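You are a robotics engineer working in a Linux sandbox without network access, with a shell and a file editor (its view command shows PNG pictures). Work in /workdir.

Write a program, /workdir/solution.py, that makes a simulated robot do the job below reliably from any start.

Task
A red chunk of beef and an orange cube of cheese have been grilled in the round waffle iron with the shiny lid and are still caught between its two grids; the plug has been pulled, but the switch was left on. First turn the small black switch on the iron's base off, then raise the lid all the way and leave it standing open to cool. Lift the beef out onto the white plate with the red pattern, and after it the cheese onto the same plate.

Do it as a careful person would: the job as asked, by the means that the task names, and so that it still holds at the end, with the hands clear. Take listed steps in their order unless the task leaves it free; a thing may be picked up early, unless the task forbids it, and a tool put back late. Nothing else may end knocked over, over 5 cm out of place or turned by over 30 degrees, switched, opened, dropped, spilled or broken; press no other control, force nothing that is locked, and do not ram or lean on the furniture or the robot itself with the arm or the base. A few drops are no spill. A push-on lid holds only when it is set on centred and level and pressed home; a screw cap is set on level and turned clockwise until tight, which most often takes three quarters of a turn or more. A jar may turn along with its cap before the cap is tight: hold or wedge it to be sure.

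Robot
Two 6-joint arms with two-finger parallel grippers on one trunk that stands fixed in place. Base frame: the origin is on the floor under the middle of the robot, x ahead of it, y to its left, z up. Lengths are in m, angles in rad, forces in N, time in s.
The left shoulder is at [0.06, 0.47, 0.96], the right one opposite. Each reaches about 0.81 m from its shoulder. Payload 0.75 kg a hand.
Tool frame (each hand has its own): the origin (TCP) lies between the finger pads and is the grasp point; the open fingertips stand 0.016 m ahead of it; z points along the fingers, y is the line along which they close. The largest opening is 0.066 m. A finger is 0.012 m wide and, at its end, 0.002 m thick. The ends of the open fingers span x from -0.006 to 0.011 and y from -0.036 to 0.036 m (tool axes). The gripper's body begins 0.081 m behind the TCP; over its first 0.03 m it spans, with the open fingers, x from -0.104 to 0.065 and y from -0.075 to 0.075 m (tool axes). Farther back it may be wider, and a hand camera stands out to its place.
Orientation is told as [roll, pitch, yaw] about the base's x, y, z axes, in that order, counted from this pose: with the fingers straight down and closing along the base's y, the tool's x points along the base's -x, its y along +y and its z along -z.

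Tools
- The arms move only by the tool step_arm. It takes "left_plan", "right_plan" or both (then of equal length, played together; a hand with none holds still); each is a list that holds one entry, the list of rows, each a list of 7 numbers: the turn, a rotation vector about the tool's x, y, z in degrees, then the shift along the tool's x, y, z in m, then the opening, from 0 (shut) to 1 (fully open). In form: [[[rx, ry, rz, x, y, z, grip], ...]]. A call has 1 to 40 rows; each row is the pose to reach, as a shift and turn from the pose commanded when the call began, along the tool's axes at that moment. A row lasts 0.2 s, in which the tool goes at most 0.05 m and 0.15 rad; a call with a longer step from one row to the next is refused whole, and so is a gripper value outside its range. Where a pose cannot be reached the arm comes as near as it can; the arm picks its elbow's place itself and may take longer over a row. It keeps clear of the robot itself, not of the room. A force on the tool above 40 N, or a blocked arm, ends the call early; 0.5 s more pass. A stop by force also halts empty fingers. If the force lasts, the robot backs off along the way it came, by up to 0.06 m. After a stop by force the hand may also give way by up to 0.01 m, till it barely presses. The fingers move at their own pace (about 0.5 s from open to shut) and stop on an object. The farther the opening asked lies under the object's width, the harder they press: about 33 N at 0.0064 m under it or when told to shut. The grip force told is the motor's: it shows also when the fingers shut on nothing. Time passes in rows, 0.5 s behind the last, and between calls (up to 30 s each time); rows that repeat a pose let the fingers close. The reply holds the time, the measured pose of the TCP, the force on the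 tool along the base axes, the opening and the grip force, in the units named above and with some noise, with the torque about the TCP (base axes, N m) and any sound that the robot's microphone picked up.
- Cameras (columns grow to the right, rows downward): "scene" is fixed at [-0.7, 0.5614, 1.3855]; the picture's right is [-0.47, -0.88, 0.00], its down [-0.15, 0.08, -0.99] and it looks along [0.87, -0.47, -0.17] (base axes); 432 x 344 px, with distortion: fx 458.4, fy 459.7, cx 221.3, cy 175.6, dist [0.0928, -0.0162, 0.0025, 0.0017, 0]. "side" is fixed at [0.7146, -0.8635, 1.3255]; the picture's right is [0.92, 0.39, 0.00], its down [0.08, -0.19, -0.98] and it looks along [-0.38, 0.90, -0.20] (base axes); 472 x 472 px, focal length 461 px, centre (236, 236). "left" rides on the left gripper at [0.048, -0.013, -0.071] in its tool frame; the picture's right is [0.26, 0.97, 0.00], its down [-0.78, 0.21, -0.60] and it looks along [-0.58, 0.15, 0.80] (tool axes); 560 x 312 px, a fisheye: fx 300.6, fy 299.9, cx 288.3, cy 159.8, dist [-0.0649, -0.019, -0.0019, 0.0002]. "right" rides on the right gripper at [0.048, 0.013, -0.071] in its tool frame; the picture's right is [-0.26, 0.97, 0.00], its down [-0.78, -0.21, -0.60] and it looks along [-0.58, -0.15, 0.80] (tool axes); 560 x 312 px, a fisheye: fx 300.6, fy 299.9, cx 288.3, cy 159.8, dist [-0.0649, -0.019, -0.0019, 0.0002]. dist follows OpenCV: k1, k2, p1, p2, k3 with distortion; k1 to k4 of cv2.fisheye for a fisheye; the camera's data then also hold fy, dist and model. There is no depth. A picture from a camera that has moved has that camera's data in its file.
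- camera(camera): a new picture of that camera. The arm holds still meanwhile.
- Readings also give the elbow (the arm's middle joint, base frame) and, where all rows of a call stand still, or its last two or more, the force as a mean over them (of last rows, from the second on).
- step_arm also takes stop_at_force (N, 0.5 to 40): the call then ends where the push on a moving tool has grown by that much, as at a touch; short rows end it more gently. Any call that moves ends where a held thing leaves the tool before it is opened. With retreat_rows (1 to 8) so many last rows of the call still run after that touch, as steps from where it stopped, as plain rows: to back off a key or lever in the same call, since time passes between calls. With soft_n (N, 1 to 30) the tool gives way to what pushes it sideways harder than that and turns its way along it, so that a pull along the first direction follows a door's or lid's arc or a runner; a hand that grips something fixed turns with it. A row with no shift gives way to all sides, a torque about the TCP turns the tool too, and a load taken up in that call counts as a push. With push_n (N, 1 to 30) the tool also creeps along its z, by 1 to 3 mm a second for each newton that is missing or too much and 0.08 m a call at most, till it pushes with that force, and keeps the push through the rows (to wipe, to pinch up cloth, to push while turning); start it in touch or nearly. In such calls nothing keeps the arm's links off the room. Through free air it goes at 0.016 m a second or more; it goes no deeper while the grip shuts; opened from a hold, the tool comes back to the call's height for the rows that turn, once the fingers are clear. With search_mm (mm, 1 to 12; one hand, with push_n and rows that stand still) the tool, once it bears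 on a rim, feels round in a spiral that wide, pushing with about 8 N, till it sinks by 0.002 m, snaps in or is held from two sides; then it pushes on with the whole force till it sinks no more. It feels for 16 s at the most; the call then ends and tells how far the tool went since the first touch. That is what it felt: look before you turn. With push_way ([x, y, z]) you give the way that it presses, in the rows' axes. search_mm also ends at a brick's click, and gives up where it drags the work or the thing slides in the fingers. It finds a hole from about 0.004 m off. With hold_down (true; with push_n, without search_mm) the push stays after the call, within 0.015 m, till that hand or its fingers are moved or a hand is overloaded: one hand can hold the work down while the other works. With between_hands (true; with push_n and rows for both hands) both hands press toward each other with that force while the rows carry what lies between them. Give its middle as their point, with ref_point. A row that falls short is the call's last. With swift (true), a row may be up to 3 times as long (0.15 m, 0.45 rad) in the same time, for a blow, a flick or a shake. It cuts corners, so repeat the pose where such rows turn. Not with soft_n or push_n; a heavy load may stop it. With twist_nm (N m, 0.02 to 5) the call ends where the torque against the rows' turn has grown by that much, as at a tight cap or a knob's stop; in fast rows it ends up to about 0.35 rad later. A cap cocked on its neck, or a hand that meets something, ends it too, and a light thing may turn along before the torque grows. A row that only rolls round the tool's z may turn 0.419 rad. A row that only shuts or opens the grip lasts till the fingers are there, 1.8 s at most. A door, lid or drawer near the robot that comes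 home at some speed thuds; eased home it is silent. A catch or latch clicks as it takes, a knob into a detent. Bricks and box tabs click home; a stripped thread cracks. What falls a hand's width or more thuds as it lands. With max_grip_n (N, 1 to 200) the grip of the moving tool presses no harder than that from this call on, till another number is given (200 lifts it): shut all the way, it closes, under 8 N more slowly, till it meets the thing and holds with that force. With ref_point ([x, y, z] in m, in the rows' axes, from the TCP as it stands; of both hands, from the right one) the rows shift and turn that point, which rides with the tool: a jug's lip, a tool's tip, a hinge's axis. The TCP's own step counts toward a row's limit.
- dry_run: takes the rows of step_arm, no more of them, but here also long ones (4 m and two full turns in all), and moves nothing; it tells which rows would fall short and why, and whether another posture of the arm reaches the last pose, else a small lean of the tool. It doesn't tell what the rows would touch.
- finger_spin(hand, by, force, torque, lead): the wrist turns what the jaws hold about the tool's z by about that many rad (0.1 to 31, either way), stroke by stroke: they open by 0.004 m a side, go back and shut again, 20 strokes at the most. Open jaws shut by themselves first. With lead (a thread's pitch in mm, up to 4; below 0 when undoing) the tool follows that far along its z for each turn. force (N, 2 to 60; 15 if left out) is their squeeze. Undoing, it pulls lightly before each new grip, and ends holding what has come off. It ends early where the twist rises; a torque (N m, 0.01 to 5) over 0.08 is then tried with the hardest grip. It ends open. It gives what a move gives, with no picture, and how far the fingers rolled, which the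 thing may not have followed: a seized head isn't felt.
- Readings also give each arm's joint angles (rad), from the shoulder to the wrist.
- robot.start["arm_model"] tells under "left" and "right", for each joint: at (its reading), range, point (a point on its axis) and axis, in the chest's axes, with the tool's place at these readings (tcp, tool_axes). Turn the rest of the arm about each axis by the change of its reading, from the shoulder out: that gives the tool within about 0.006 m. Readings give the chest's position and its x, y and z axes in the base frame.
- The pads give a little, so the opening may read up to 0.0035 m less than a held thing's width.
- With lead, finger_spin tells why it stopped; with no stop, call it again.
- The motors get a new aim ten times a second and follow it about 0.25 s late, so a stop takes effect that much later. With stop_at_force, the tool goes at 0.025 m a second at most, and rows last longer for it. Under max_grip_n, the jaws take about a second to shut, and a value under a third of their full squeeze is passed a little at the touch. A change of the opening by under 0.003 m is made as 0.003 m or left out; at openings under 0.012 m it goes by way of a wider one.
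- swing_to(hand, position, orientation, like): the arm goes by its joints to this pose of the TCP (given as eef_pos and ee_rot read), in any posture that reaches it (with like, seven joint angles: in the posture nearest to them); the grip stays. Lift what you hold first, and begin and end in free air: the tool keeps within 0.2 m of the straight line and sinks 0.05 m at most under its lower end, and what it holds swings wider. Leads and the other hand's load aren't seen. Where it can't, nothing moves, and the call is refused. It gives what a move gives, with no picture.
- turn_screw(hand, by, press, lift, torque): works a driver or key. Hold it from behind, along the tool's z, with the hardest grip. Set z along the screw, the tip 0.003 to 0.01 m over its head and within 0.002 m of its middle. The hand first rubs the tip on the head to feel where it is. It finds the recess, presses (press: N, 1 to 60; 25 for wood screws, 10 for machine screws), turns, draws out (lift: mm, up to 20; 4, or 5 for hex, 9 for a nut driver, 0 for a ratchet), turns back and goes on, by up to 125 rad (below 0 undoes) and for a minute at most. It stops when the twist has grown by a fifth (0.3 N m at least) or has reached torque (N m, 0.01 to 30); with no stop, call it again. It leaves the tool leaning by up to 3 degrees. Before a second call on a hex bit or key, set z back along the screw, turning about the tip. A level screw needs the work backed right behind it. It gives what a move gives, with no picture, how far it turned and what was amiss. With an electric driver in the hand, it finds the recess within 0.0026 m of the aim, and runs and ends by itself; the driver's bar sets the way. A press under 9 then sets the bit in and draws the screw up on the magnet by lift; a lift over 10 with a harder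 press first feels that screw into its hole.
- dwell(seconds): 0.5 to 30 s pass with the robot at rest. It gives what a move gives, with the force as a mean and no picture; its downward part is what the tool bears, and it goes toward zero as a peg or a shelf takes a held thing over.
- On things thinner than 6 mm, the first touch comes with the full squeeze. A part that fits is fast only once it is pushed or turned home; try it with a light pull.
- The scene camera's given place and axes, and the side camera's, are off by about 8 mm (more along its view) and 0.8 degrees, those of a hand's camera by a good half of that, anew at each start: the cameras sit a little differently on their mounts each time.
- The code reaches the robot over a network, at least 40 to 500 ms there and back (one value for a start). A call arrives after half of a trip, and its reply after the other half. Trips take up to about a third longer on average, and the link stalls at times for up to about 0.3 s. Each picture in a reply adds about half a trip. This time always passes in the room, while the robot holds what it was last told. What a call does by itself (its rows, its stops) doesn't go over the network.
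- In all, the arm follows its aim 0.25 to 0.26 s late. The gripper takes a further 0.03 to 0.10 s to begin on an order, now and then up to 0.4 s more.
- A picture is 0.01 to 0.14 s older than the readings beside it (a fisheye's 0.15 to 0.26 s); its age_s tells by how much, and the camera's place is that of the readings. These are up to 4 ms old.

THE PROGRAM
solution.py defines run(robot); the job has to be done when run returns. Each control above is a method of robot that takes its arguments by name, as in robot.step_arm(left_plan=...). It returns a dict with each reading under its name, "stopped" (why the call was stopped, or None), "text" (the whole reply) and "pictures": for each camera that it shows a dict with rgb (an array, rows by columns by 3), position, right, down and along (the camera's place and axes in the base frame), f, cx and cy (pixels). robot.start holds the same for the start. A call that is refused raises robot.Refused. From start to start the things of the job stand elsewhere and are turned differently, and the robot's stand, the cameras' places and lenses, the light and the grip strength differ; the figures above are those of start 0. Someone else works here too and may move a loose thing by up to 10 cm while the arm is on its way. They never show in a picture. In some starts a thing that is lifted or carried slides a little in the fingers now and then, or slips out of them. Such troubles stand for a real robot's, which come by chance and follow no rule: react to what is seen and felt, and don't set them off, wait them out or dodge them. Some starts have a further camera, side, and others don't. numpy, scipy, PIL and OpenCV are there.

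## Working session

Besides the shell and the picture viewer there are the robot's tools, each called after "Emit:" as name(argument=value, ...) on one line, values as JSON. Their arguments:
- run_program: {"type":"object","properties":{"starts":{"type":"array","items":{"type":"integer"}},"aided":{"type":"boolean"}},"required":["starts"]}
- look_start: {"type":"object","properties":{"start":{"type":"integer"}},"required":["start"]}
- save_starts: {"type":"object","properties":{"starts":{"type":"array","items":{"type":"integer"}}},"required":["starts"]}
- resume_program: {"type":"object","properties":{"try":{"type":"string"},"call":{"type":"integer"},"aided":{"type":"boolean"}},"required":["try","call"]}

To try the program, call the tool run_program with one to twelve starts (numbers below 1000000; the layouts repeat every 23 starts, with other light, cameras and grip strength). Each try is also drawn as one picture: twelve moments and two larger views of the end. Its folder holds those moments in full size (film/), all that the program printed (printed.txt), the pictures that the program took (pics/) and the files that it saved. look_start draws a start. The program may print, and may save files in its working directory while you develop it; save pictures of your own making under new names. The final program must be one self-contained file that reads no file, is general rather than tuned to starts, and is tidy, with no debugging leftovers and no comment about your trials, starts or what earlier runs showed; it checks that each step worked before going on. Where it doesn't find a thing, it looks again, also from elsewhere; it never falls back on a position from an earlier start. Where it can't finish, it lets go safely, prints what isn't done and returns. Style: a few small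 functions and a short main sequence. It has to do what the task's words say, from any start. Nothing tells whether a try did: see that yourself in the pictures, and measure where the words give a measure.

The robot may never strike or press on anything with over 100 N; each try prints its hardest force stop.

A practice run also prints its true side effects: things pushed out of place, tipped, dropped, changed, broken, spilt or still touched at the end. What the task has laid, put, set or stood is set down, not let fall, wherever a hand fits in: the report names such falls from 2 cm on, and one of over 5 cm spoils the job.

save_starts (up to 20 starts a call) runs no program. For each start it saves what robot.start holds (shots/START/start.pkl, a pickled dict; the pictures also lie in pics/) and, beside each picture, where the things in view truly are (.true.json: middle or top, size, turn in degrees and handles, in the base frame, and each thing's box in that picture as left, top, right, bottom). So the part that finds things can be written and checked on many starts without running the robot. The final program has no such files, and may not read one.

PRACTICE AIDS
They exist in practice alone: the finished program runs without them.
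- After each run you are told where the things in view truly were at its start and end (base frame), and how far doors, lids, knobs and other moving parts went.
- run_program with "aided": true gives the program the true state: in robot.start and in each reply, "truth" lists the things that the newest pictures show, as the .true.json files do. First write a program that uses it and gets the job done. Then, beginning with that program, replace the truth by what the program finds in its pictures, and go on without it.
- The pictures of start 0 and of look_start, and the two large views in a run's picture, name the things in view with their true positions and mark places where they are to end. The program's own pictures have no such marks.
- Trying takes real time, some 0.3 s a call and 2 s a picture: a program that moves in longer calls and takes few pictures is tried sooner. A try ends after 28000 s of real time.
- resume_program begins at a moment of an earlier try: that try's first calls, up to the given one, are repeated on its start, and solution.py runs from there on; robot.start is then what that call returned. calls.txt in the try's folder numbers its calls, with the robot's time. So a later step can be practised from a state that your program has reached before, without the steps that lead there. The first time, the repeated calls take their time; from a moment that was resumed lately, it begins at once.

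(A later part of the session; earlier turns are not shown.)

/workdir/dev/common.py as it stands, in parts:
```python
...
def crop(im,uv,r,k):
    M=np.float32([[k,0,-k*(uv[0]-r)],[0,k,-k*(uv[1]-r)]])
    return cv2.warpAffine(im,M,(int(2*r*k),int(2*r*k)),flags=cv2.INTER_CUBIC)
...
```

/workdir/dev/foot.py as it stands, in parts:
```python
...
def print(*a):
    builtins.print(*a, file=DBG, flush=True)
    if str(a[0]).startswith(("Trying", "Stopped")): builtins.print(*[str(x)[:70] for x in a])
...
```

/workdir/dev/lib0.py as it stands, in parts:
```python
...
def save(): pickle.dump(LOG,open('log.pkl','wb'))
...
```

Emit:
run_program(starts=[2312,2313,2314,2315,2316,2317,2318,2319,2320,2321,2322,2335])

```text
start 2312: the program ran to its end; ended at 290 s after 122 calls; force stops 3, the hardest at 40 N; side effects: none; picture: runs/021_start2312/film.png
truly, at the start (base frame, m): waffle iron switch middle [0.386, 0.18, 0.93], turned to 50.0 degrees (shut 0.0, open 50.0); waffle iron lid middle [0.497, 0.18, 0.996], turned to 5.4 degrees (shut 0.0, open 100.0); cake plate middle [0.544, -0.169, 0.912], turned -172.0 degrees; cheese cube middle [0.5, 0.212, 0.964], turned 90.0 degrees; kitchen scale tare button middle [0.414, -0.435, 0.919], slid to -0.0 (shut 0.0, open 0.002); kitchen scale middle [0.5, -0.38, 0.909], turned -90.0 degrees; waffle iron plug middle [0.63, 0.35, 0.921], turned 90.0 degrees; waffle iron middle [0.502, 0.18, 0.936], turned -90.0 degrees
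truly, at the end (base frame, m): waffle iron switch middle [0.393, 0.199, 0.92], turned to -0.0 degrees (shut 0.0, open 50.0); waffle iron lid middle [0.635, 0.176, 1.081], turned to 100.0 degrees (shut 0.0, open 100.0); beef chunk middle [0.565, -0.161, 0.92], turned 31.0 degrees; cake plate middle [0.544, -0.169, 0.912], turned -173.0 degrees; cheese cube middle [0.523, -0.147, 0.919], turned 122.0 degrees; kitchen scale tare button middle [0.414, -0.435, 0.919], slid to -0.0 (shut 0.0, open 0.002); kitchen scale middle [0.5, -0.38, 0.909], turned -90.0 degrees; waffle iron plug middle [0.63, 0.35, 0.921], turned 90.0 degrees; waffle iron middle [0.509, 0.188, 0.936], turned -95.0 degrees
truly, parts that move: waffle iron switch turns from 0 (shut) to 50 (open) degrees: 50 at the start, -0 to 50 on the way, -0 at the end; waffle iron lid turns from 0 (shut) to 100 (open) degrees: 5.4 at the start, 4.9 to 100 on the way, 100 at the end; kitchen scale tare button slides from 0 (shut) to 2 (open) mm: -0 at the start, -0 to -0 on the way, -0 at the end; baking left drawer slides from 0 (shut) to 345 (open) mm: 0 at the start, 0 to 0 on the way, 0 at the end; baking right drawer slides from 0 (shut) to 345 (open) mm: 0 at the start, 0 to 0 on the way, 0 at the end; sifter crank turns from 0 (shut) to 360 (open) degrees: 0 at the start, 0 to 0 on the way, 0 at the end

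start 2313: the program ran to its end; ended at 189 s after 86 calls; force stops 0; side effects: none; picture: runs/021_start2313/film.png
truly, at the start (base frame, m): waffle iron lid middle [0.547, -0.37, 0.996], turned to 5.4 degrees (shut 0.0, open 100.0); beef chunk middle [0.551, -0.403, 0.965], turned 90.0 degrees; cake plate middle [0.536, -0.667, 0.912], turned 140.0 degrees; cheese cube middle [0.55, -0.338, 0.964], turned 90.0 degrees; waffle iron middle [0.552, -0.37, 0.936], turned -90.0 degrees
truly, at the end (base frame, m): waffle iron lid middle [0.68, -0.369, 1.081], turned to 99.9 degrees (shut 0.0, open 100.0); beef chunk middle [0.552, -0.673, 0.92], turned 66.0 degrees; cake plate middle [0.536, -0.667, 0.912], turned 140.0 degrees; cheese cube middle [0.509, -0.67, 0.919], turned 67.0 degrees; waffle iron middle [0.554, -0.373, 0.936], turned -88.0 degrees
truly, parts that move: waffle iron lid turns from 0 (shut) to 100 (open) degrees: 5.4 at the start, 5 to 100 on the way, 99.9 at the end; waffle iron switch turns from 0 (shut) to 50 (open) degrees: 50 at the start, -0 to 50 on the way, -0 at the end; baking left drawer slides from 0 (shut) to 345 (open) mm: 0 at the start, 0 to 0 on the way, 0 at the end; baking right drawer slides from 0 (shut) to 345 (open) mm: 0 at the start, 0 to 0 on the way, 0 at the end; kitchen scale tare button slides from 0 (shut) to 2 (open) mm: -0 at the start, -0 to -0 on the way, -0 at the end

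start 2314: the program ran to its end; ended at 344 s after 149 calls; force stops 0; side effects: none; picture: runs/021_start2314/film.png
truly, at the start (base frame, m): waffle iron switch middle [0.386, 0.08, 0.93], turned to 50.0 degrees (shut 0.0, open 50.0); waffle iron lid middle [0.497, 0.08, 0.996], turned to 5.4 degrees (shut 0.0, open 100.0); beef chunk middle [0.501, 0.047, 0.965], turned 90.0 degrees; cake plate middle [0.532, -0.233, 0.912], turned 135.0 degrees; kitchen scale tare button middle [0.414, -0.535, 0.919], slid to -0.0 (shut 0.0, open 0.002); kitchen scale middle [0.5, -0.48, 0.909], turned -90.0 degrees
truly, at the end (base frame, m): waffle iron switch middle [0.391, 0.091, 0.92], turned to -0.0 degrees (shut 0.0, open 50.0); waffle iron lid middle [0.633, 0.077, 1.081], turned to 100.0 degrees (shut 0.0, open 100.0); beef chunk middle [0.549, -0.227, 0.92], turned 121.0 degrees; cake plate middle [0.532, -0.233, 0.912], turned 135.0 degrees; cheese cube middle [0.511, -0.237, 0.919], turned 123.0 degrees; kitchen scale tare button middle [0.414, -0.535, 0.919], slid to -0.0 (shut 0.0, open 0.002); kitchen scale middle [0.5, -0.48, 0.909], turned -90.0 degrees
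truly, parts that move: waffle iron switch turns from 0 (shut) to 50 (open) degrees: 50 at the start, -0 to 50 on the way, -0 at the end; waffle iron lid turns from 0 (shut) to 100 (open) degrees: 5.4 at the start, 4.8 to 100 on the way, 100 at the end; kitchen scale tare button slides from 0 (shut) to 2 (open) mm: -0 at the start, -0 to -0 on the way, -0 at the end; baking left drawer slides from 0 (shut) to 345 (open) mm: 0 at the start, 0 to 0 on the way, 0 at the end; baking right drawer slides from 0 (shut) to 345 (open) mm: 0 at the start, 0 to 0 on the way, 0 at the end; sifter crank turns from 0 (shut) to 360 (open) degrees: 0 at the start, 0 to 0 on the way, 0 at the end

start 2315: the program ran to its end; ended at 192 s after 90 calls; force stops 0; side effects: none; picture: runs/021_start2315/film.png
truly, at the start (base frame, m): waffle iron switch middle [0.436, 0.23, 0.93], turned to 50.0 degrees (shut 0.0, open 50.0); waffle iron lid middle [0.547, 0.23, 0.996], turned to 5.4 degrees (shut 0.0, open 100.0); beef chunk middle [0.551, 0.197, 0.965], turned 90.0 degrees; cake plate middle [0.489, -0.091, 0.912], turned -17.0 degrees; cheese cube middle [0.55, 0.262, 0.964], turned 90.0 degrees; kitchen scale tare button middle [0.464, -0.385, 0.919], slid to -0.0 (shut 0.0, open 0.002); kitchen scale middle [0.55, -0.33, 0.909], turned -90.0 degrees; waffle iron middle [0.552, 0.23, 0.936], turned -90.0 degrees
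truly, at the end (base frame, m): waffle iron switch middle [0.444, 0.247, 0.92], turned to -0.0 degrees (shut 0.0, open 50.0); waffle iron lid middle [0.686, 0.227, 1.081], turned to 100.0 degrees (shut 0.0, open 100.0); beef chunk middle [0.504, -0.111, 0.92], turned 117.0 degrees; cake plate middle [0.489, -0.091, 0.912], turned -17.0 degrees; cheese cube middle [0.481, -0.078, 0.919], turned 38.0 degrees; kitchen scale tare button middle [0.464, -0.385, 0.919], slid to -0.0 (shut 0.0, open 0.002); kitchen scale middle [0.55, -0.33, 0.909], turned -90.0 degrees; waffle iron middle [0.56, 0.237, 0.936], turned -95.0 degrees
truly, parts that move: waffle iron switch turns from 0 (shut) to 50 (open) degrees: 50 at the start, -0 to 50 on the way, -0 at the end; waffle iron lid turns from 0 (shut) to 100 (open) degrees: 5.4 at the start, 4.9 to 100 on the way, 100 at the end; kitchen scale tare button slides from 0 (shut) to 2 (open) mm: -0 at the start, -0 to -0 on the way, -0 at the end; baking left drawer slides from 0 (shut) to 345 (open) mm: 0 at the start, 0 to 0 on the way, 0 at the end; baking right drawer slides from 0 (shut) to 345 (open) mm: 0 at the start, 0 to 0 on the way, 0 at the end

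start 2316: the program ran to its end; ended at 174 s after 88 calls; force stops 0; side effects: none; picture: runs/021_start2316/film.png
truly, at the start (base frame, m): waffle iron switch middle [0.336, 0.13, 0.93], turned to 50.0 degrees (shut 0.0, open 50.0); waffle iron lid middle [0.447, 0.13, 0.996], turned to 5.4 degrees (shut 0.0, open 100.0); cake plate middle [0.392, -0.182, 0.912], turned -175.0 degrees; kitchen scale tare button middle [0.364, -0.485, 0.919], slid to -0.0 (shut 0.0, open 0.002); kitchen scale middle [0.45, -0.43, 0.909], turned -90.0 degrees; waffle iron plug middle [0.58, 0.3, 0.921], turned 90.0 degrees; waffle iron middle [0.452, 0.13, 0.936], turned -90.0 degrees
truly, at the end (base frame, m): waffle iron switch middle [0.34, 0.145, 0.92], turned to -0.0 degrees (shut 0.0, open 50.0); waffle iron lid middle [0.582, 0.128, 1.081], turned to 100.0 degrees (shut 0.0, open 100.0); beef chunk middle [0.366, -0.2, 0.92], turned 119.0 degrees; cake plate middle [0.392, -0.182, 0.912], turned -175.0 degrees; cheese cube middle [0.41, -0.173, 0.919], turned 112.0 degrees; kitchen scale tare button middle [0.364, -0.485, 0.919], slid to -0.0 (shut 0.0, open 0.002); kitchen scale middle [0.45, -0.43, 0.909], turned -90.0 degrees; waffle iron plug middle [0.58, 0.3, 0.921], turned 90.0 degrees; waffle iron middle [0.456, 0.137, 0.936], turned -94.0 degrees
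truly, parts that move: waffle iron switch turns from 0 (shut) to 50 (open) degrees: 50 at the start, -0 to 50 on the way, -0 at the end; waffle iron lid turns from 0 (shut) to 100 (open) degrees: 5.4 at the start, 4.8 to 100 on the way, 100 at the end; kitchen scale tare button slides from 0 (shut) to 2 (open) mm: -0 at the start, -0 to -0 on the way, -0 at the end; baking left drawer slides from 0 (shut) to 345 (open) mm: 0 at the start, 0 to 0 on the way, 0 at the end; baking right drawer slides from 0 (shut) to 345 (open) mm: 0 at the start, 0 to 0 on the way, 0 at the end; sifter crank turns from 0 (shut) to 360 (open) degrees: 0 at the start, 0 to 0 on the way, 0 at the end

start 2317: the program ran to its end; ended at 203 s after 88 calls; force stops 0; side effects: none; picture: runs/021_start2317/film.png
truly, at the start (base frame, m): waffle iron switch middle [0.336, 0.13, 0.93], turned to 50.0 degrees (shut 0.0, open 50.0); waffle iron lid middle [0.447, 0.13, 0.996], turned to 5.4 degrees (shut 0.0, open 100.0); beef chunk middle [0.451, 0.097, 0.965], turned 90.0 degrees; cake plate middle [0.481, -0.104, 0.912], turned -179.0 degrees; kitchen scale tare button middle [0.364, -0.485, 0.919], slid to -0.0 (shut 0.0, open 0.002); kitchen scale middle [0.45, -0.43, 0.909], turned -90.0 degrees; waffle iron plug middle [0.58, 0.3, 0.921], turned 90.0 degrees; waffle iron middle [0.452, 0.13, 0.936], turned -90.0 degrees
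truly, at the end (base frame, m): waffle iron switch middle [0.34, 0.141, 0.92], turned to -0.0 degrees (shut 0.0, open 50.0); waffle iron lid middle [0.582, 0.128, 1.081], turned to 100.0 degrees (shut 0.0, open 100.0); beef chunk middle [0.46, -0.12, 0.92], turned 125.0 degrees; cake plate middle [0.481, -0.104, 0.912], turned -179.0 degrees; cheese cube middle [0.482, -0.063, 0.924], turned 51.0 degrees; kitchen scale tare button middle [0.364, -0.485, 0.919], slid to -0.0 (shut 0.0, open 0.002); kitchen scale middle [0.45, -0.43, 0.909], turned -90.0 degrees; waffle iron plug middle [0.58, 0.3, 0.921], turned 90.0 degrees; waffle iron middle [0.455, 0.135, 0.936], turned -93.0 degrees
truly, parts that move: waffle iron switch turns from 0 (shut) to 50 (open) degrees: 50 at the start, -0 to 50 on the way, -0 at the end; waffle iron lid turns from 0 (shut) to 100 (open) degrees: 5.4 at the start, 4.9 to 100 on the way, 100 at the end; kitchen scale tare button slides from 0 (shut) to 2 (open) mm: -0 at the start, -0 to -0 on the way, -0 at the end; baking left drawer slides from 0 (shut) to 345 (open) mm: 0 at the start, 0 to 0 on the way, 0 at the end; baking right drawer slides from 0 (shut) to 345 (open) mm: 0 at the start, 0 to 0 on the way, 0 at the end

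start 2318: the program ran to its end; ended at 203 s after 87 calls; force stops 0; side effects: none; picture: runs/021_start2318/film.png
truly, at the start (base frame, m): waffle iron switch middle [0.286, -0.12, 0.93], turned to 50.0 degrees (shut 0.0, open 50.0); waffle iron lid middle [0.397, -0.12, 0.996], turned to 5.4 degrees (shut 0.0, open 100.0); beef chunk middle [0.401, -0.153, 0.965], turned 90.0 degrees; cake plate middle [0.367, -0.39, 0.912], turned -82.0 degrees; cheese cube middle [0.4, -0.088, 0.964], turned 90.0 degrees; kitchen scale middle [0.4, -0.68, 0.909], turned -90.0 degrees; kitchen scale tare button middle [0.314, -0.735, 0.919], slid to -0.0 (shut 0.0, open 0.002); rolling pin middle [0.61, -0.45, 0.928], turned 92.0 degrees; baking right drawer middle [0.448, -0.529, 0.772], slid to 0.0 (shut 0.0, open 0.345); paprika tin middle [0.657, -0.488, 1.391], turned -76.0 degrees; waffle iron middle [0.402, -0.12, 0.936], turned -90.0 degrees; allspice tin middle [0.659, -0.413, 1.391], turned -81.0 degrees; mustard tin middle [0.658, -0.562, 1.391], turned -88.0 degrees; nutmeg tin middle [0.656, -0.338, 1.391], turned -98.0 degrees
truly, at the end (base frame, m): waffle iron switch middle [0.288, -0.125, 0.92], turned to -0.0 degrees (shut 0.0, open 50.0); waffle iron lid middle [0.531, -0.118, 1.081], turned to 100.0 degrees (shut 0.0, open 100.0); beef chunk middle [0.386, -0.383, 0.92], turned 102.0 degrees; cake plate middle [0.367, -0.39, 0.912], turned -82.0 degrees; cheese cube middle [0.346, -0.396, 0.919], turned 104.0 degrees; kitchen scale middle [0.4, -0.68, 0.909], turned -90.0 degrees; kitchen scale tare button middle [0.314, -0.735, 0.919], slid to -0.0 (shut 0.0, open 0.002); rolling pin middle [0.61, -0.45, 0.928], turned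 92.0 degrees; baking right drawer middle [0.448, -0.529, 0.772], slid to 0.0 (shut 0.0, open 0.345); paprika tin middle [0.657, -0.488, 1.391], turned -76.0 degrees; waffle iron middle [0.404, -0.122, 0.936], turned -88.0 degrees; allspice tin middle [0.659, -0.413, 1.391], turned -81.0 degrees; mustard tin middle [0.658, -0.562, 1.391], turned -88.0 degrees; nutmeg tin middle [0.656, -0.338, 1.391], turned -98.0 degrees
truly, parts that move: waffle iron switch turns from 0 (shut) to 50 (open) degrees: 50 at the start, -0 to 50 on the way, -0 at the end; waffle iron lid turns from 0 (shut) to 100 (open) degrees: 5.4 at the start, 4.9 to 100 on the way, 100 at the end; kitchen scale tare button slides from 0 (shut) to 2 (open) mm: -0 at the start, -0 to -0 on the way, -0 at the end; baking right drawer slides from 0 (shut) to 345 (open) mm: 0 at the start, 0 to 0 on the way, 0 at the end; baking left drawer slides from 0 (shut) to 345 (open) mm: 0 at the start, 0 to 0 on the way, 0 at the end

start 2319: the program ran to its end; ended at 262 s after 111 calls; force stops 0; side effects: none; picture: runs/021_start2319/film.png
truly, at the start (base frame, m): waffle iron switch middle [0.336, 0.13, 0.93], turned to 50.0 degrees (shut 0.0, open 50.0); waffle iron lid middle [0.447, 0.13, 0.996], turned to 5.4 degrees (shut 0.0, open 100.0); beef chunk middle [0.451, 0.097, 0.965], turned 90.0 degrees; cake plate middle [0.427, -0.201, 0.912], turned 158.0 degrees; cheese cube middle [0.45, 0.162, 0.964], turned 90.0 degrees; kitchen scale tare button middle [0.364, -0.485, 0.919], slid to -0.0 (shut 0.0, open 0.002); kitchen scale middle [0.45, -0.43, 0.909], turned -90.0 degrees; waffle iron plug middle [0.58, 0.3, 0.921], turned 90.0 degrees; waffle iron middle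 [0.452, 0.13, 0.936], turned -90.0 degrees
truly, at the end (base frame, m): waffle iron switch middle [0.34, 0.141, 0.92], turned to -0.0 degrees (shut 0.0, open 50.0); waffle iron lid middle [0.582, 0.127, 1.081], turned to 100.0 degrees (shut 0.0, open 100.0); beef chunk middle [0.398, -0.194, 0.92], turned 123.0 degrees; cake plate middle [0.427, -0.201, 0.912], turned 158.0 degrees; cheese cube middle [0.445, -0.165, 0.924], turned 118.0 degrees; kitchen scale tare button middle [0.364, -0.485, 0.919], slid to -0.0 (shut 0.0, open 0.002); kitchen scale middle [0.45, -0.43, 0.909], turned -90.0 degrees; waffle iron plug middle [0.58, 0.3, 0.921], turned 90.0 degrees; waffle iron middle [0.456, 0.134, 0.936], turned -93.0 degrees
truly, parts that move: waffle iron switch turns from 0 (shut) to 50 (open) degrees: 50 at the start, -0 to 50 on the way, -0 at the end; waffle iron lid turns from 0 (shut) to 100 (open) degrees: 5.4 at the start, 4.9 to 100 on the way, 100 at the end; kitchen scale tare button slides from 0 (shut) to 2 (open) mm: -0 at the start, -0 to -0 on the way, -0 at the end; baking left drawer slides from 0 (shut) to 345 (open) mm: 0 at the start, 0 to 0 on the way, 0 at the end; sifter crank turns from 0 (shut) to 360 (open) degrees: 0 at the start, 0 to 0 on the way, 0 at the end; baking right drawer slides from 0 (shut) to 345 (open) mm: 0 at the start, 0 to 0 on the way, 0 at the end

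start 2320: the program ran to its end; ended at 185 s after 82 calls; force stops 0; side effects: none; picture: runs/021_start2320/film.png
truly, at the start (base frame, m): waffle iron switch middle [0.286, 0.18, 0.93], turned to 50.0 degrees (shut 0.0, open 50.0); waffle iron lid middle [0.397, 0.18, 0.996], turned to 5.4 degrees (shut 0.0, open 100.0); beef chunk middle [0.401, 0.147, 0.965], turned 90.0 degrees; cake plate middle [0.346, -0.139, 0.912], turned -42.0 degrees; cheese cube middle [0.4, 0.212, 0.964], turned 90.0 degrees; kitchen scale tare button middle [0.314, -0.435, 0.919], slid to -0.0 (shut 0.0, open 0.002); kitchen scale middle [0.4, -0.38, 0.909], turned -90.0 degrees; waffle iron plug middle [0.53, 0.35, 0.921], turned 90.0 degrees; waffle iron middle [0.402, 0.18, 0.936], turned -90.0 degrees; thyme tin middle [0.656, -0.415, 1.391], turned -90.0 degrees; baking left drawer middle [0.448, 0.329, 0.772], slid to 0.0 (shut 0.0, open 0.345); sage tin middle [0.657, -0.339, 1.391], turned -97.0 degrees; sifter crank middle [0.73, 0.565, 1.067], turned to 0.0 degrees (shut 0.0, open 360.0)
truly, at the end (base frame, m): waffle iron switch middle [0.292, 0.194, 0.92], turned to -0.0 degrees (shut 0.0, open 50.0); waffle iron lid middle [0.533, 0.177, 1.081], turned to 100.0 degrees (shut 0.0, open 100.0); beef chunk middle [0.355, -0.156, 0.92], turned 23.0 degrees; cake plate middle [0.346, -0.139, 0.912], turned -42.0 degrees; cheese cube middle [0.338, -0.12, 0.919], turned 25.0 degrees; kitchen scale tare button middle [0.314, -0.435, 0.919], slid to -0.0 (shut 0.0, open 0.002); kitchen scale middle [0.4, -0.38, 0.909], turned -90.0 degrees; waffle iron plug middle [0.53, 0.35, 0.921], turned 90.0 degrees; waffle iron middle [0.407, 0.186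, 0.936], turned -94.0 degrees; thyme tin middle [0.656, -0.415, 1.391], turned -90.0 degrees; baking left drawer middle [0.448, 0.329, 0.772], slid to 0.0 (shut 0.0, open 0.345); sage tin middle [0.657, -0.339, 1.391], turned -97.0 degrees
truly, parts that move: waffle iron switch turns from 0 (shut) to 50 (open) degrees: 50 at the start, -0 to 50 on the way, -0 at the end; waffle iron lid turns from 0 (shut) to 100 (open) degrees: 5.4 at the start, 4.8 to 100 on the way, 100 at the end; kitchen scale tare button slides from 0 (shut) to 2 (open) mm: -0 at the start, -0 to -0 on the way, -0 at the end; baking left drawer slides from 0 (shut) to 345 (open) mm: 0 at the start, 0 to 0 on the way, 0 at the end; sifter crank turns from 0 (shut) to 360 (open) degrees: 0 at the start, 0 to 0 on the way, 0 at the end; baking right drawer slides from 0 (shut) to 345 (open) mm: 0 at the start, 0 to 0 on the way, 0 at the end

start 2321: the program ran to its end; ended at 202 s after 80 calls; force stops 0; side effects: none; picture: runs/021_start2321/film.png
truly, at the start (base frame, m): waffle iron switch middle [0.386, 0.18, 0.93], turned to 50.0 degrees (shut 0.0, open 50.0); waffle iron lid middle [0.497, 0.18, 0.996], turned to 5.4 degrees (shut 0.0, open 100.0); cake plate middle [0.501, -0.112, 0.912], turned -36.0 degrees; kitchen scale tare button middle [0.414, -0.435, 0.919], slid to -0.0 (shut 0.0, open 0.002); kitchen scale middle [0.5, -0.38, 0.909], turned -90.0 degrees; waffle iron plug middle [0.63, 0.35, 0.921], turned 90.0 degrees; waffle iron middle [0.502, 0.18, 0.936], turned -90.0 degrees
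truly, at the end (base frame, m): waffle iron switch middle [0.393, 0.195, 0.92], turned to -0.0 degrees (shut 0.0, open 50.0); waffle iron lid middle [0.635, 0.178, 1.081], turned to 100.0 degrees (shut 0.0, open 100.0); beef chunk middle [0.478, -0.129, 0.92], turned 125.0 degrees; cake plate middle [0.501, -0.112, 0.912], turned -36.0 degrees; cheese cube middle [0.517, -0.09, 0.919], turned 128.0 degrees; kitchen scale tare button middle [0.414, -0.435, 0.919], slid to -0.0 (shut 0.0, open 0.002); kitchen scale middle [0.5, -0.38, 0.909], turned -90.0 degrees; waffle iron plug middle [0.63, 0.35, 0.921], turned 90.0 degrees; waffle iron middle [0.508, 0.187, 0.936], turned -94.0 degrees
truly, parts that move: waffle iron switch turns from 0 (shut) to 50 (open) degrees: 50 at the start, -0 to 50 on the way, -0 at the end; waffle iron lid turns from 0 (shut) to 100 (open) degrees: 5.4 at the start, 4.8 to 100 on the way, 100 at the end; kitchen scale tare button slides from 0 (shut) to 2 (open) mm: -0 at the start, -0 to -0 on the way, -0 at the end; baking left drawer slides from 0 (shut) to 345 (open) mm: 0 at the start, 0 to 0 on the way, 0 at the end; baking right drawer slides from 0 (shut) to 345 (open) mm: 0 at the start, 0 to 0 on the way, 0 at the end; sifter crank turns from 0 (shut) to 360 (open) degrees: 0 at the start, 0 to 0 on the way, 0 at the end

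start 2322: the program ran to its end; ended at 184 s after 91 calls; force stops 0; side effects: none; picture: runs/021_start2322/film.png
truly, at the start (base frame, m): waffle iron switch middle [0.386, 0.18, 0.93], turned to 50.0 degrees (shut 0.0, open 50.0); waffle iron lid middle [0.497, 0.18, 0.996], turned to 5.4 degrees (shut 0.0, open 100.0); cake plate middle [0.462, -0.148, 0.912], turned -38.0 degrees; kitchen scale tare button middle [0.414, -0.435, 0.919], slid to -0.0 (shut 0.0, open 0.002); kitchen scale middle [0.5, -0.38, 0.909], turned -90.0 degrees; waffle iron plug middle [0.63, 0.35, 0.921], turned 90.0 degrees; waffle iron middle [0.502, 0.18, 0.936], turned -90.0 degrees
truly, at the end (base frame, m): waffle iron switch middle [0.394, 0.202, 0.92], turned to -0.0 degrees (shut 0.0, open 50.0); waffle iron lid middle [0.636, 0.176, 1.081], turned to 100.0 degrees (shut 0.0, open 100.0); beef chunk middle [0.439, -0.166, 0.92], turned 122.0 degrees; cake plate middle [0.462, -0.148, 0.912], turned -38.0 degrees; cheese cube middle [0.458, -0.118, 0.919], turned 30.0 degrees; kitchen scale tare button middle [0.414, -0.435, 0.919], slid to -0.0 (shut 0.0, open 0.002); kitchen scale middle [0.5, -0.38, 0.909], turned -90.0 degrees; waffle iron plug middle [0.63, 0.35, 0.921], turned 90.0 degrees; waffle iron middle [0.51, 0.19, 0.936], turned -96.0 degrees
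truly, parts that move: waffle iron switch turns from 0 (shut) to 50 (open) degrees: 50 at the start, -0 to 50 on the way, -0 at the end; waffle iron lid turns from 0 (shut) to 100 (open) degrees: 5.4 at the start, 4.9 to 100 on the way, 100 at the end; kitchen scale tare button slides from 0 (shut) to 2 (open) mm: -0 at the start, -0 to -0 on the way, -0 at the end; baking left drawer slides from 0 (shut) to 345 (open) mm: 0 at the start, 0 to 0 on the way, 0 at the end; baking right drawer slides from 0 (shut) to 345 (open) mm: 0 at the start, 0 to 0 on the way, 0 at the end

start 2335: the program ran to its end; ended at 277 s after 117 calls; force stops 2, the hardest at 40 N; side effects: none; picture: runs/021_start2335/film.png
truly, at the start (base frame, m): waffle iron switch middle [0.386, 0.18, 0.93], turned to 50.0 degrees (shut 0.0, open 50.0); waffle iron lid middle [0.497, 0.18, 0.996], turned to 5.4 degrees (shut 0.0, open 100.0); cake plate middle [0.544, -0.169, 0.912], turned -172.0 degrees; cheese cube middle [0.5, 0.212, 0.964], turned 90.0 degrees; kitchen scale tare button middle [0.414, -0.435, 0.919], slid to -0.0 (shut 0.0, open 0.002); kitchen scale middle [0.5, -0.38, 0.909], turned -90.0 degrees; waffle iron plug middle [0.63, 0.35, 0.921], turned 90.0 degrees; waffle iron middle [0.502, 0.18, 0.936], turned -90.0 degrees
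truly, at the end (base frame, m): waffle iron switch middle [0.394, 0.204, 0.92], turned to -0.0 degrees (shut 0.0, open 50.0); waffle iron lid middle [0.635, 0.176, 1.081], turned to 100.0 degrees (shut 0.0, open 100.0); beef chunk middle [0.569, -0.161, 0.92], turned 30.0 degrees; cake plate middle [0.544, -0.169, 0.912], turned -172.0 degrees; cheese cube middle [0.523, -0.144, 0.919], turned 134.0 degrees; kitchen scale tare button middle [0.414, -0.435, 0.919], slid to -0.0 (shut 0.0, open 0.002); kitchen scale middle [0.5, -0.38, 0.909], turned -90.0 degrees; waffle iron plug middle [0.63, 0.35, 0.921], turned 90.0 degrees; waffle iron middle [0.51, 0.19, 0.936], turned -97.0 degrees
truly, parts that move: waffle iron switch turns from 0 (shut) to 50 (open) degrees: 50 at the start, -0 to 50 on the way, -0 at the end; waffle iron lid turns from 0 (shut) to 100 (open) degrees: 5.4 at the start, 4.8 to 100 on the way, 100 at the end; kitchen scale tare button slides from 0 (shut) to 2 (open) mm: -0 at the start, -0 to -0 on the way, -0 at the end; baking left drawer slides from 0 (shut) to 345 (open) mm: 0 at the start, 0 to 0 on the way, 0 at the end; sifter crank turns from 0 (shut) to 360 (open) degrees: 0 at the start, 0 to 0 on the way, 0 at the end; baking right drawer slides from 0 (shut) to 345 (open) mm: 0 at the start, 0 to 0 on the way, 0 at the end
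```

```bash
cd /workdir && md5sum solution.py && wc -l solution.py && ls runs | tail -30 && for d in runs/021_*; do echo "== $d"; cat $d/printed.txt; done
```

```text
7203a7bbc4a5b7cf96ebc060008f34e3  solution.py
1144 solution.py
018_start157
018_start160
019_start140
019_start153
019_start157
019_start159
020_start2300
020_start2301
020_start2302
020_start2303
020_start2304
020_start2305
020_start2306
020_start2307
020_start2308
020_start2309
020_start2310
020_start2311
021_start2312
021_start2313
021_start2314
021_start2315
021_start2316
021_start2317
021_start2318
021_start2319
021_start2320
021_start2321
021_start2322
021_start2335
== runs/021_start2312
== runs/021_start2313
== runs/021_start2314
== runs/021_start2315
== runs/021_start2316
== runs/021_start2317
== runs/021_start2318
== runs/021_start2319
== runs/021_start2320
== runs/021_start2321
== runs/021_start2322
== runs/021_start2335
```

```bash
cd /workdir && python3 -c "
from PIL import Image
import glob
ds=sorted(glob.glob('runs/021_*'))
print(ds)
im=Image.open(ds[0]+'/film.png'); print(im.size)
W,H=504,400
M=Image.new('RGB',(W*4,H*3))
for i,d in enumerate(ds):
    im=Image.open(d+'/film.png').convert('RGB').crop((994,400,1246,600)).resize((W,H),Image.LANCZOS)
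    M.paste(im,((i%4)*W,(i//4)*H))
M.save('dev/m3.png')
"
```

```text
['runs/021_start2312', 'runs/021_start2313', 'runs/021_start2314', 'runs/021_start2315', 'runs/021_start2316', 'runs/021_start2317', 'runs/021_start2318', 'runs/021_start2319', 'runs/021_start2320', 'runs/021_start2321', 'runs/021_start2322', 'runs/021_start2335']
(1280, 1000)
```

View /workdir/dev/m3.png

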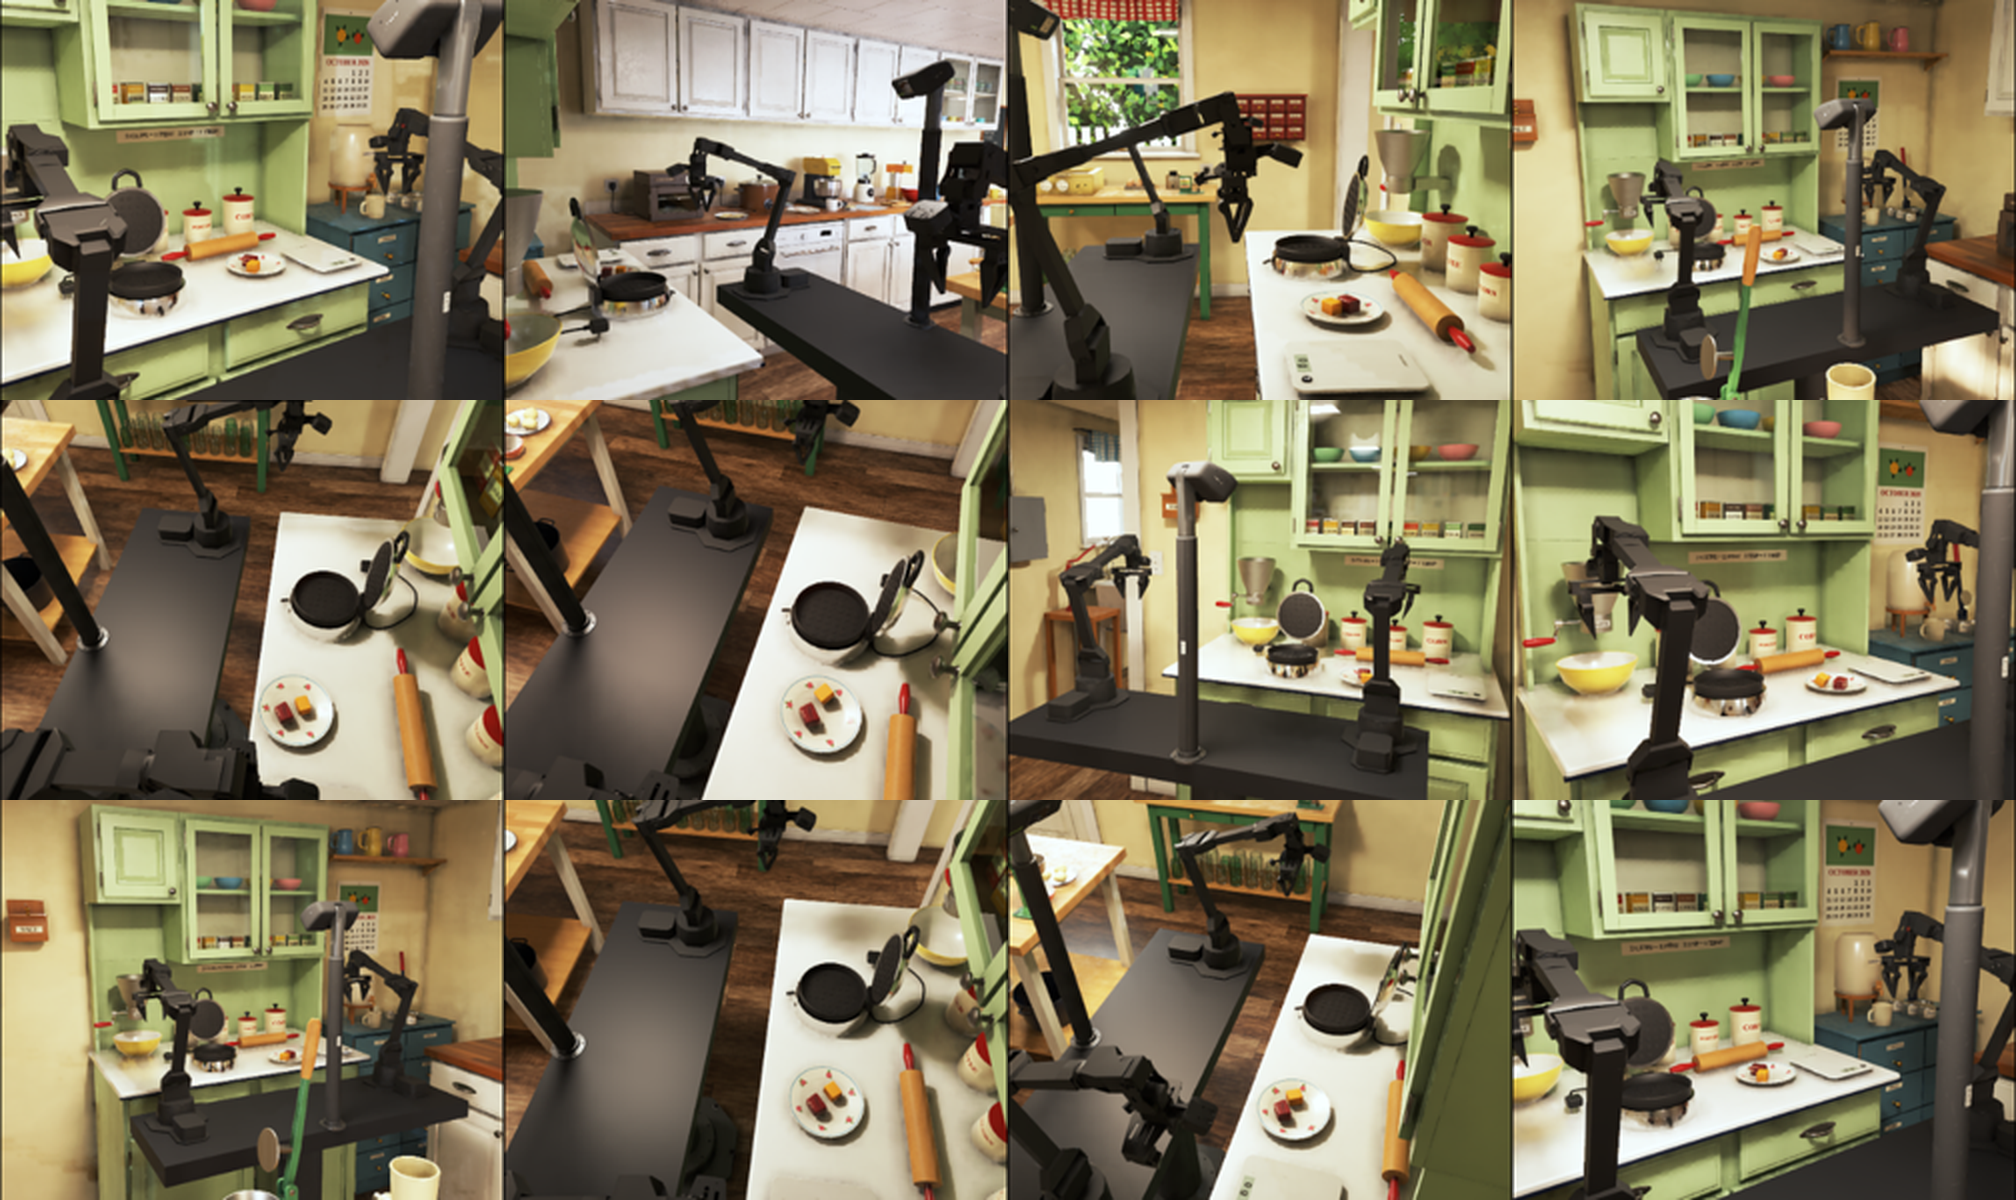

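```bash
cd /workdir && ls runs/021_start2312 && for d in runs/020_start2308 runs/021_start2312 runs/021_start2335; do echo "== $d"; wc -l $d/calls.txt; grep -n -i -E "stop|force" $d/calls.txt | cut -c1-260 | head -30; done; echo; head -5 runs/021_start2312/calls.txt | cut -c1-300
```

```text
calls.txt
film
film.png
pics
printed.txt
solution.py
== runs/020_start2308
85 runs/020_start2308/calls.txt
== runs/021_start2312
122 runs/021_start2312/calls.txt
== runs/021_start2335
117 runs/021_start2335/calls.txt

1 2.5 s step_arm
2 2.7 s camera
3 8.8 s step_arm
4 9.0 s camera
5 11.9 s step_arm
```

```bash
cd /workdir && python3 -m py_compile solution.py && grep -n -E "open\(|truth|pickle|imwrite|\.save\(|start ?[0-9]|layout|trial|debug" solution.py; sed -n '1,25p' solution.py; tail -45 solution.py
```

```text
830:def lid_is_open(scene, arms):
"""Switch the waffle iron off, open its lid, and lift the beef and then the cheese onto the plate.

The hand cameras find the things by fitting their outlines to the pictures. The same fits
calibrate the arms, whose readings differ from where the hands truly are. Every step is
checked in a new picture and repeated if it has not worked.
Lengths are in metres, angles in degrees.
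"""
from collections import namedtuple
from contextlib import suppress
from copy import copy
from functools import partial
from itertools import chain, product
from operator import itemgetter

import cv2
import numpy as np
from scipy.optimize import least_squares
from scipy.spatial.transform import Rotation

X, Y, Z = np.eye(3)
FIRST = itemgetter(0)

# The iron, from the counter under its middle; x points from its front to its hinge.
HINGE, LEVER_PIVOT = np.array([.102, 0, .077]), np.array([-.103, 0, .025])
HANDLE = np.array([[-.0921, .0342, .0828], [-.1182, .0295, .0828], [-.1263, .0211, .0828], [-.1358, 0, .0828]])
    for attempt in range(attempts + 1):
        try:
            if is_done():
                return
            if attempt < attempts:
                act(attempt)
        except NotFound:
            raise
        except Trouble as trouble:
            print("Trying again:", trouble)
    raise Trouble(f"it has not worked in {attempts} attempts")


def switch_off(scene, arms):
    find_iron(scene, arms)
    achieve(partial(switch_is_off, scene, arms), partial(press_switch, scene, arms), 5)


def open_lid(scene, arms):
    achieve(partial(lid_is_open, scene, arms), partial(raise_lid, scene, arms), 4)


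def serve(scene, arms, food):
    if "plate" not in scene.slots:
        find_plate(scene, arms)
    achieve(partial(is_served, scene, arms, food), lambda _: carry_once(scene, arms, food), 7)


def run(robot):
    scene = Scene(counter=robot.start["chest position"][2] - .06)
    arms = [Arm(robot, side, scene) for side in ("left", "right")]
    to_do = {"switch the iron off": switch_off,
             "open the lid": open_lid,
             "serve the beef": partial(serve, food="beef"),
             "serve the cheese": partial(serve, food="cheese"),
             "see that the beef is still on the plate": partial(serve, food="beef")}
    try:
        for name in list(to_do):
            to_do[name](scene, arms)
            del to_do[name]
    except Trouble as trouble:
        print(f"Stopped: {trouble}. Not done: {', '.join(to_do)}.")
    for arm in arms:
        with suppress(Trouble):
            arm.park()
```

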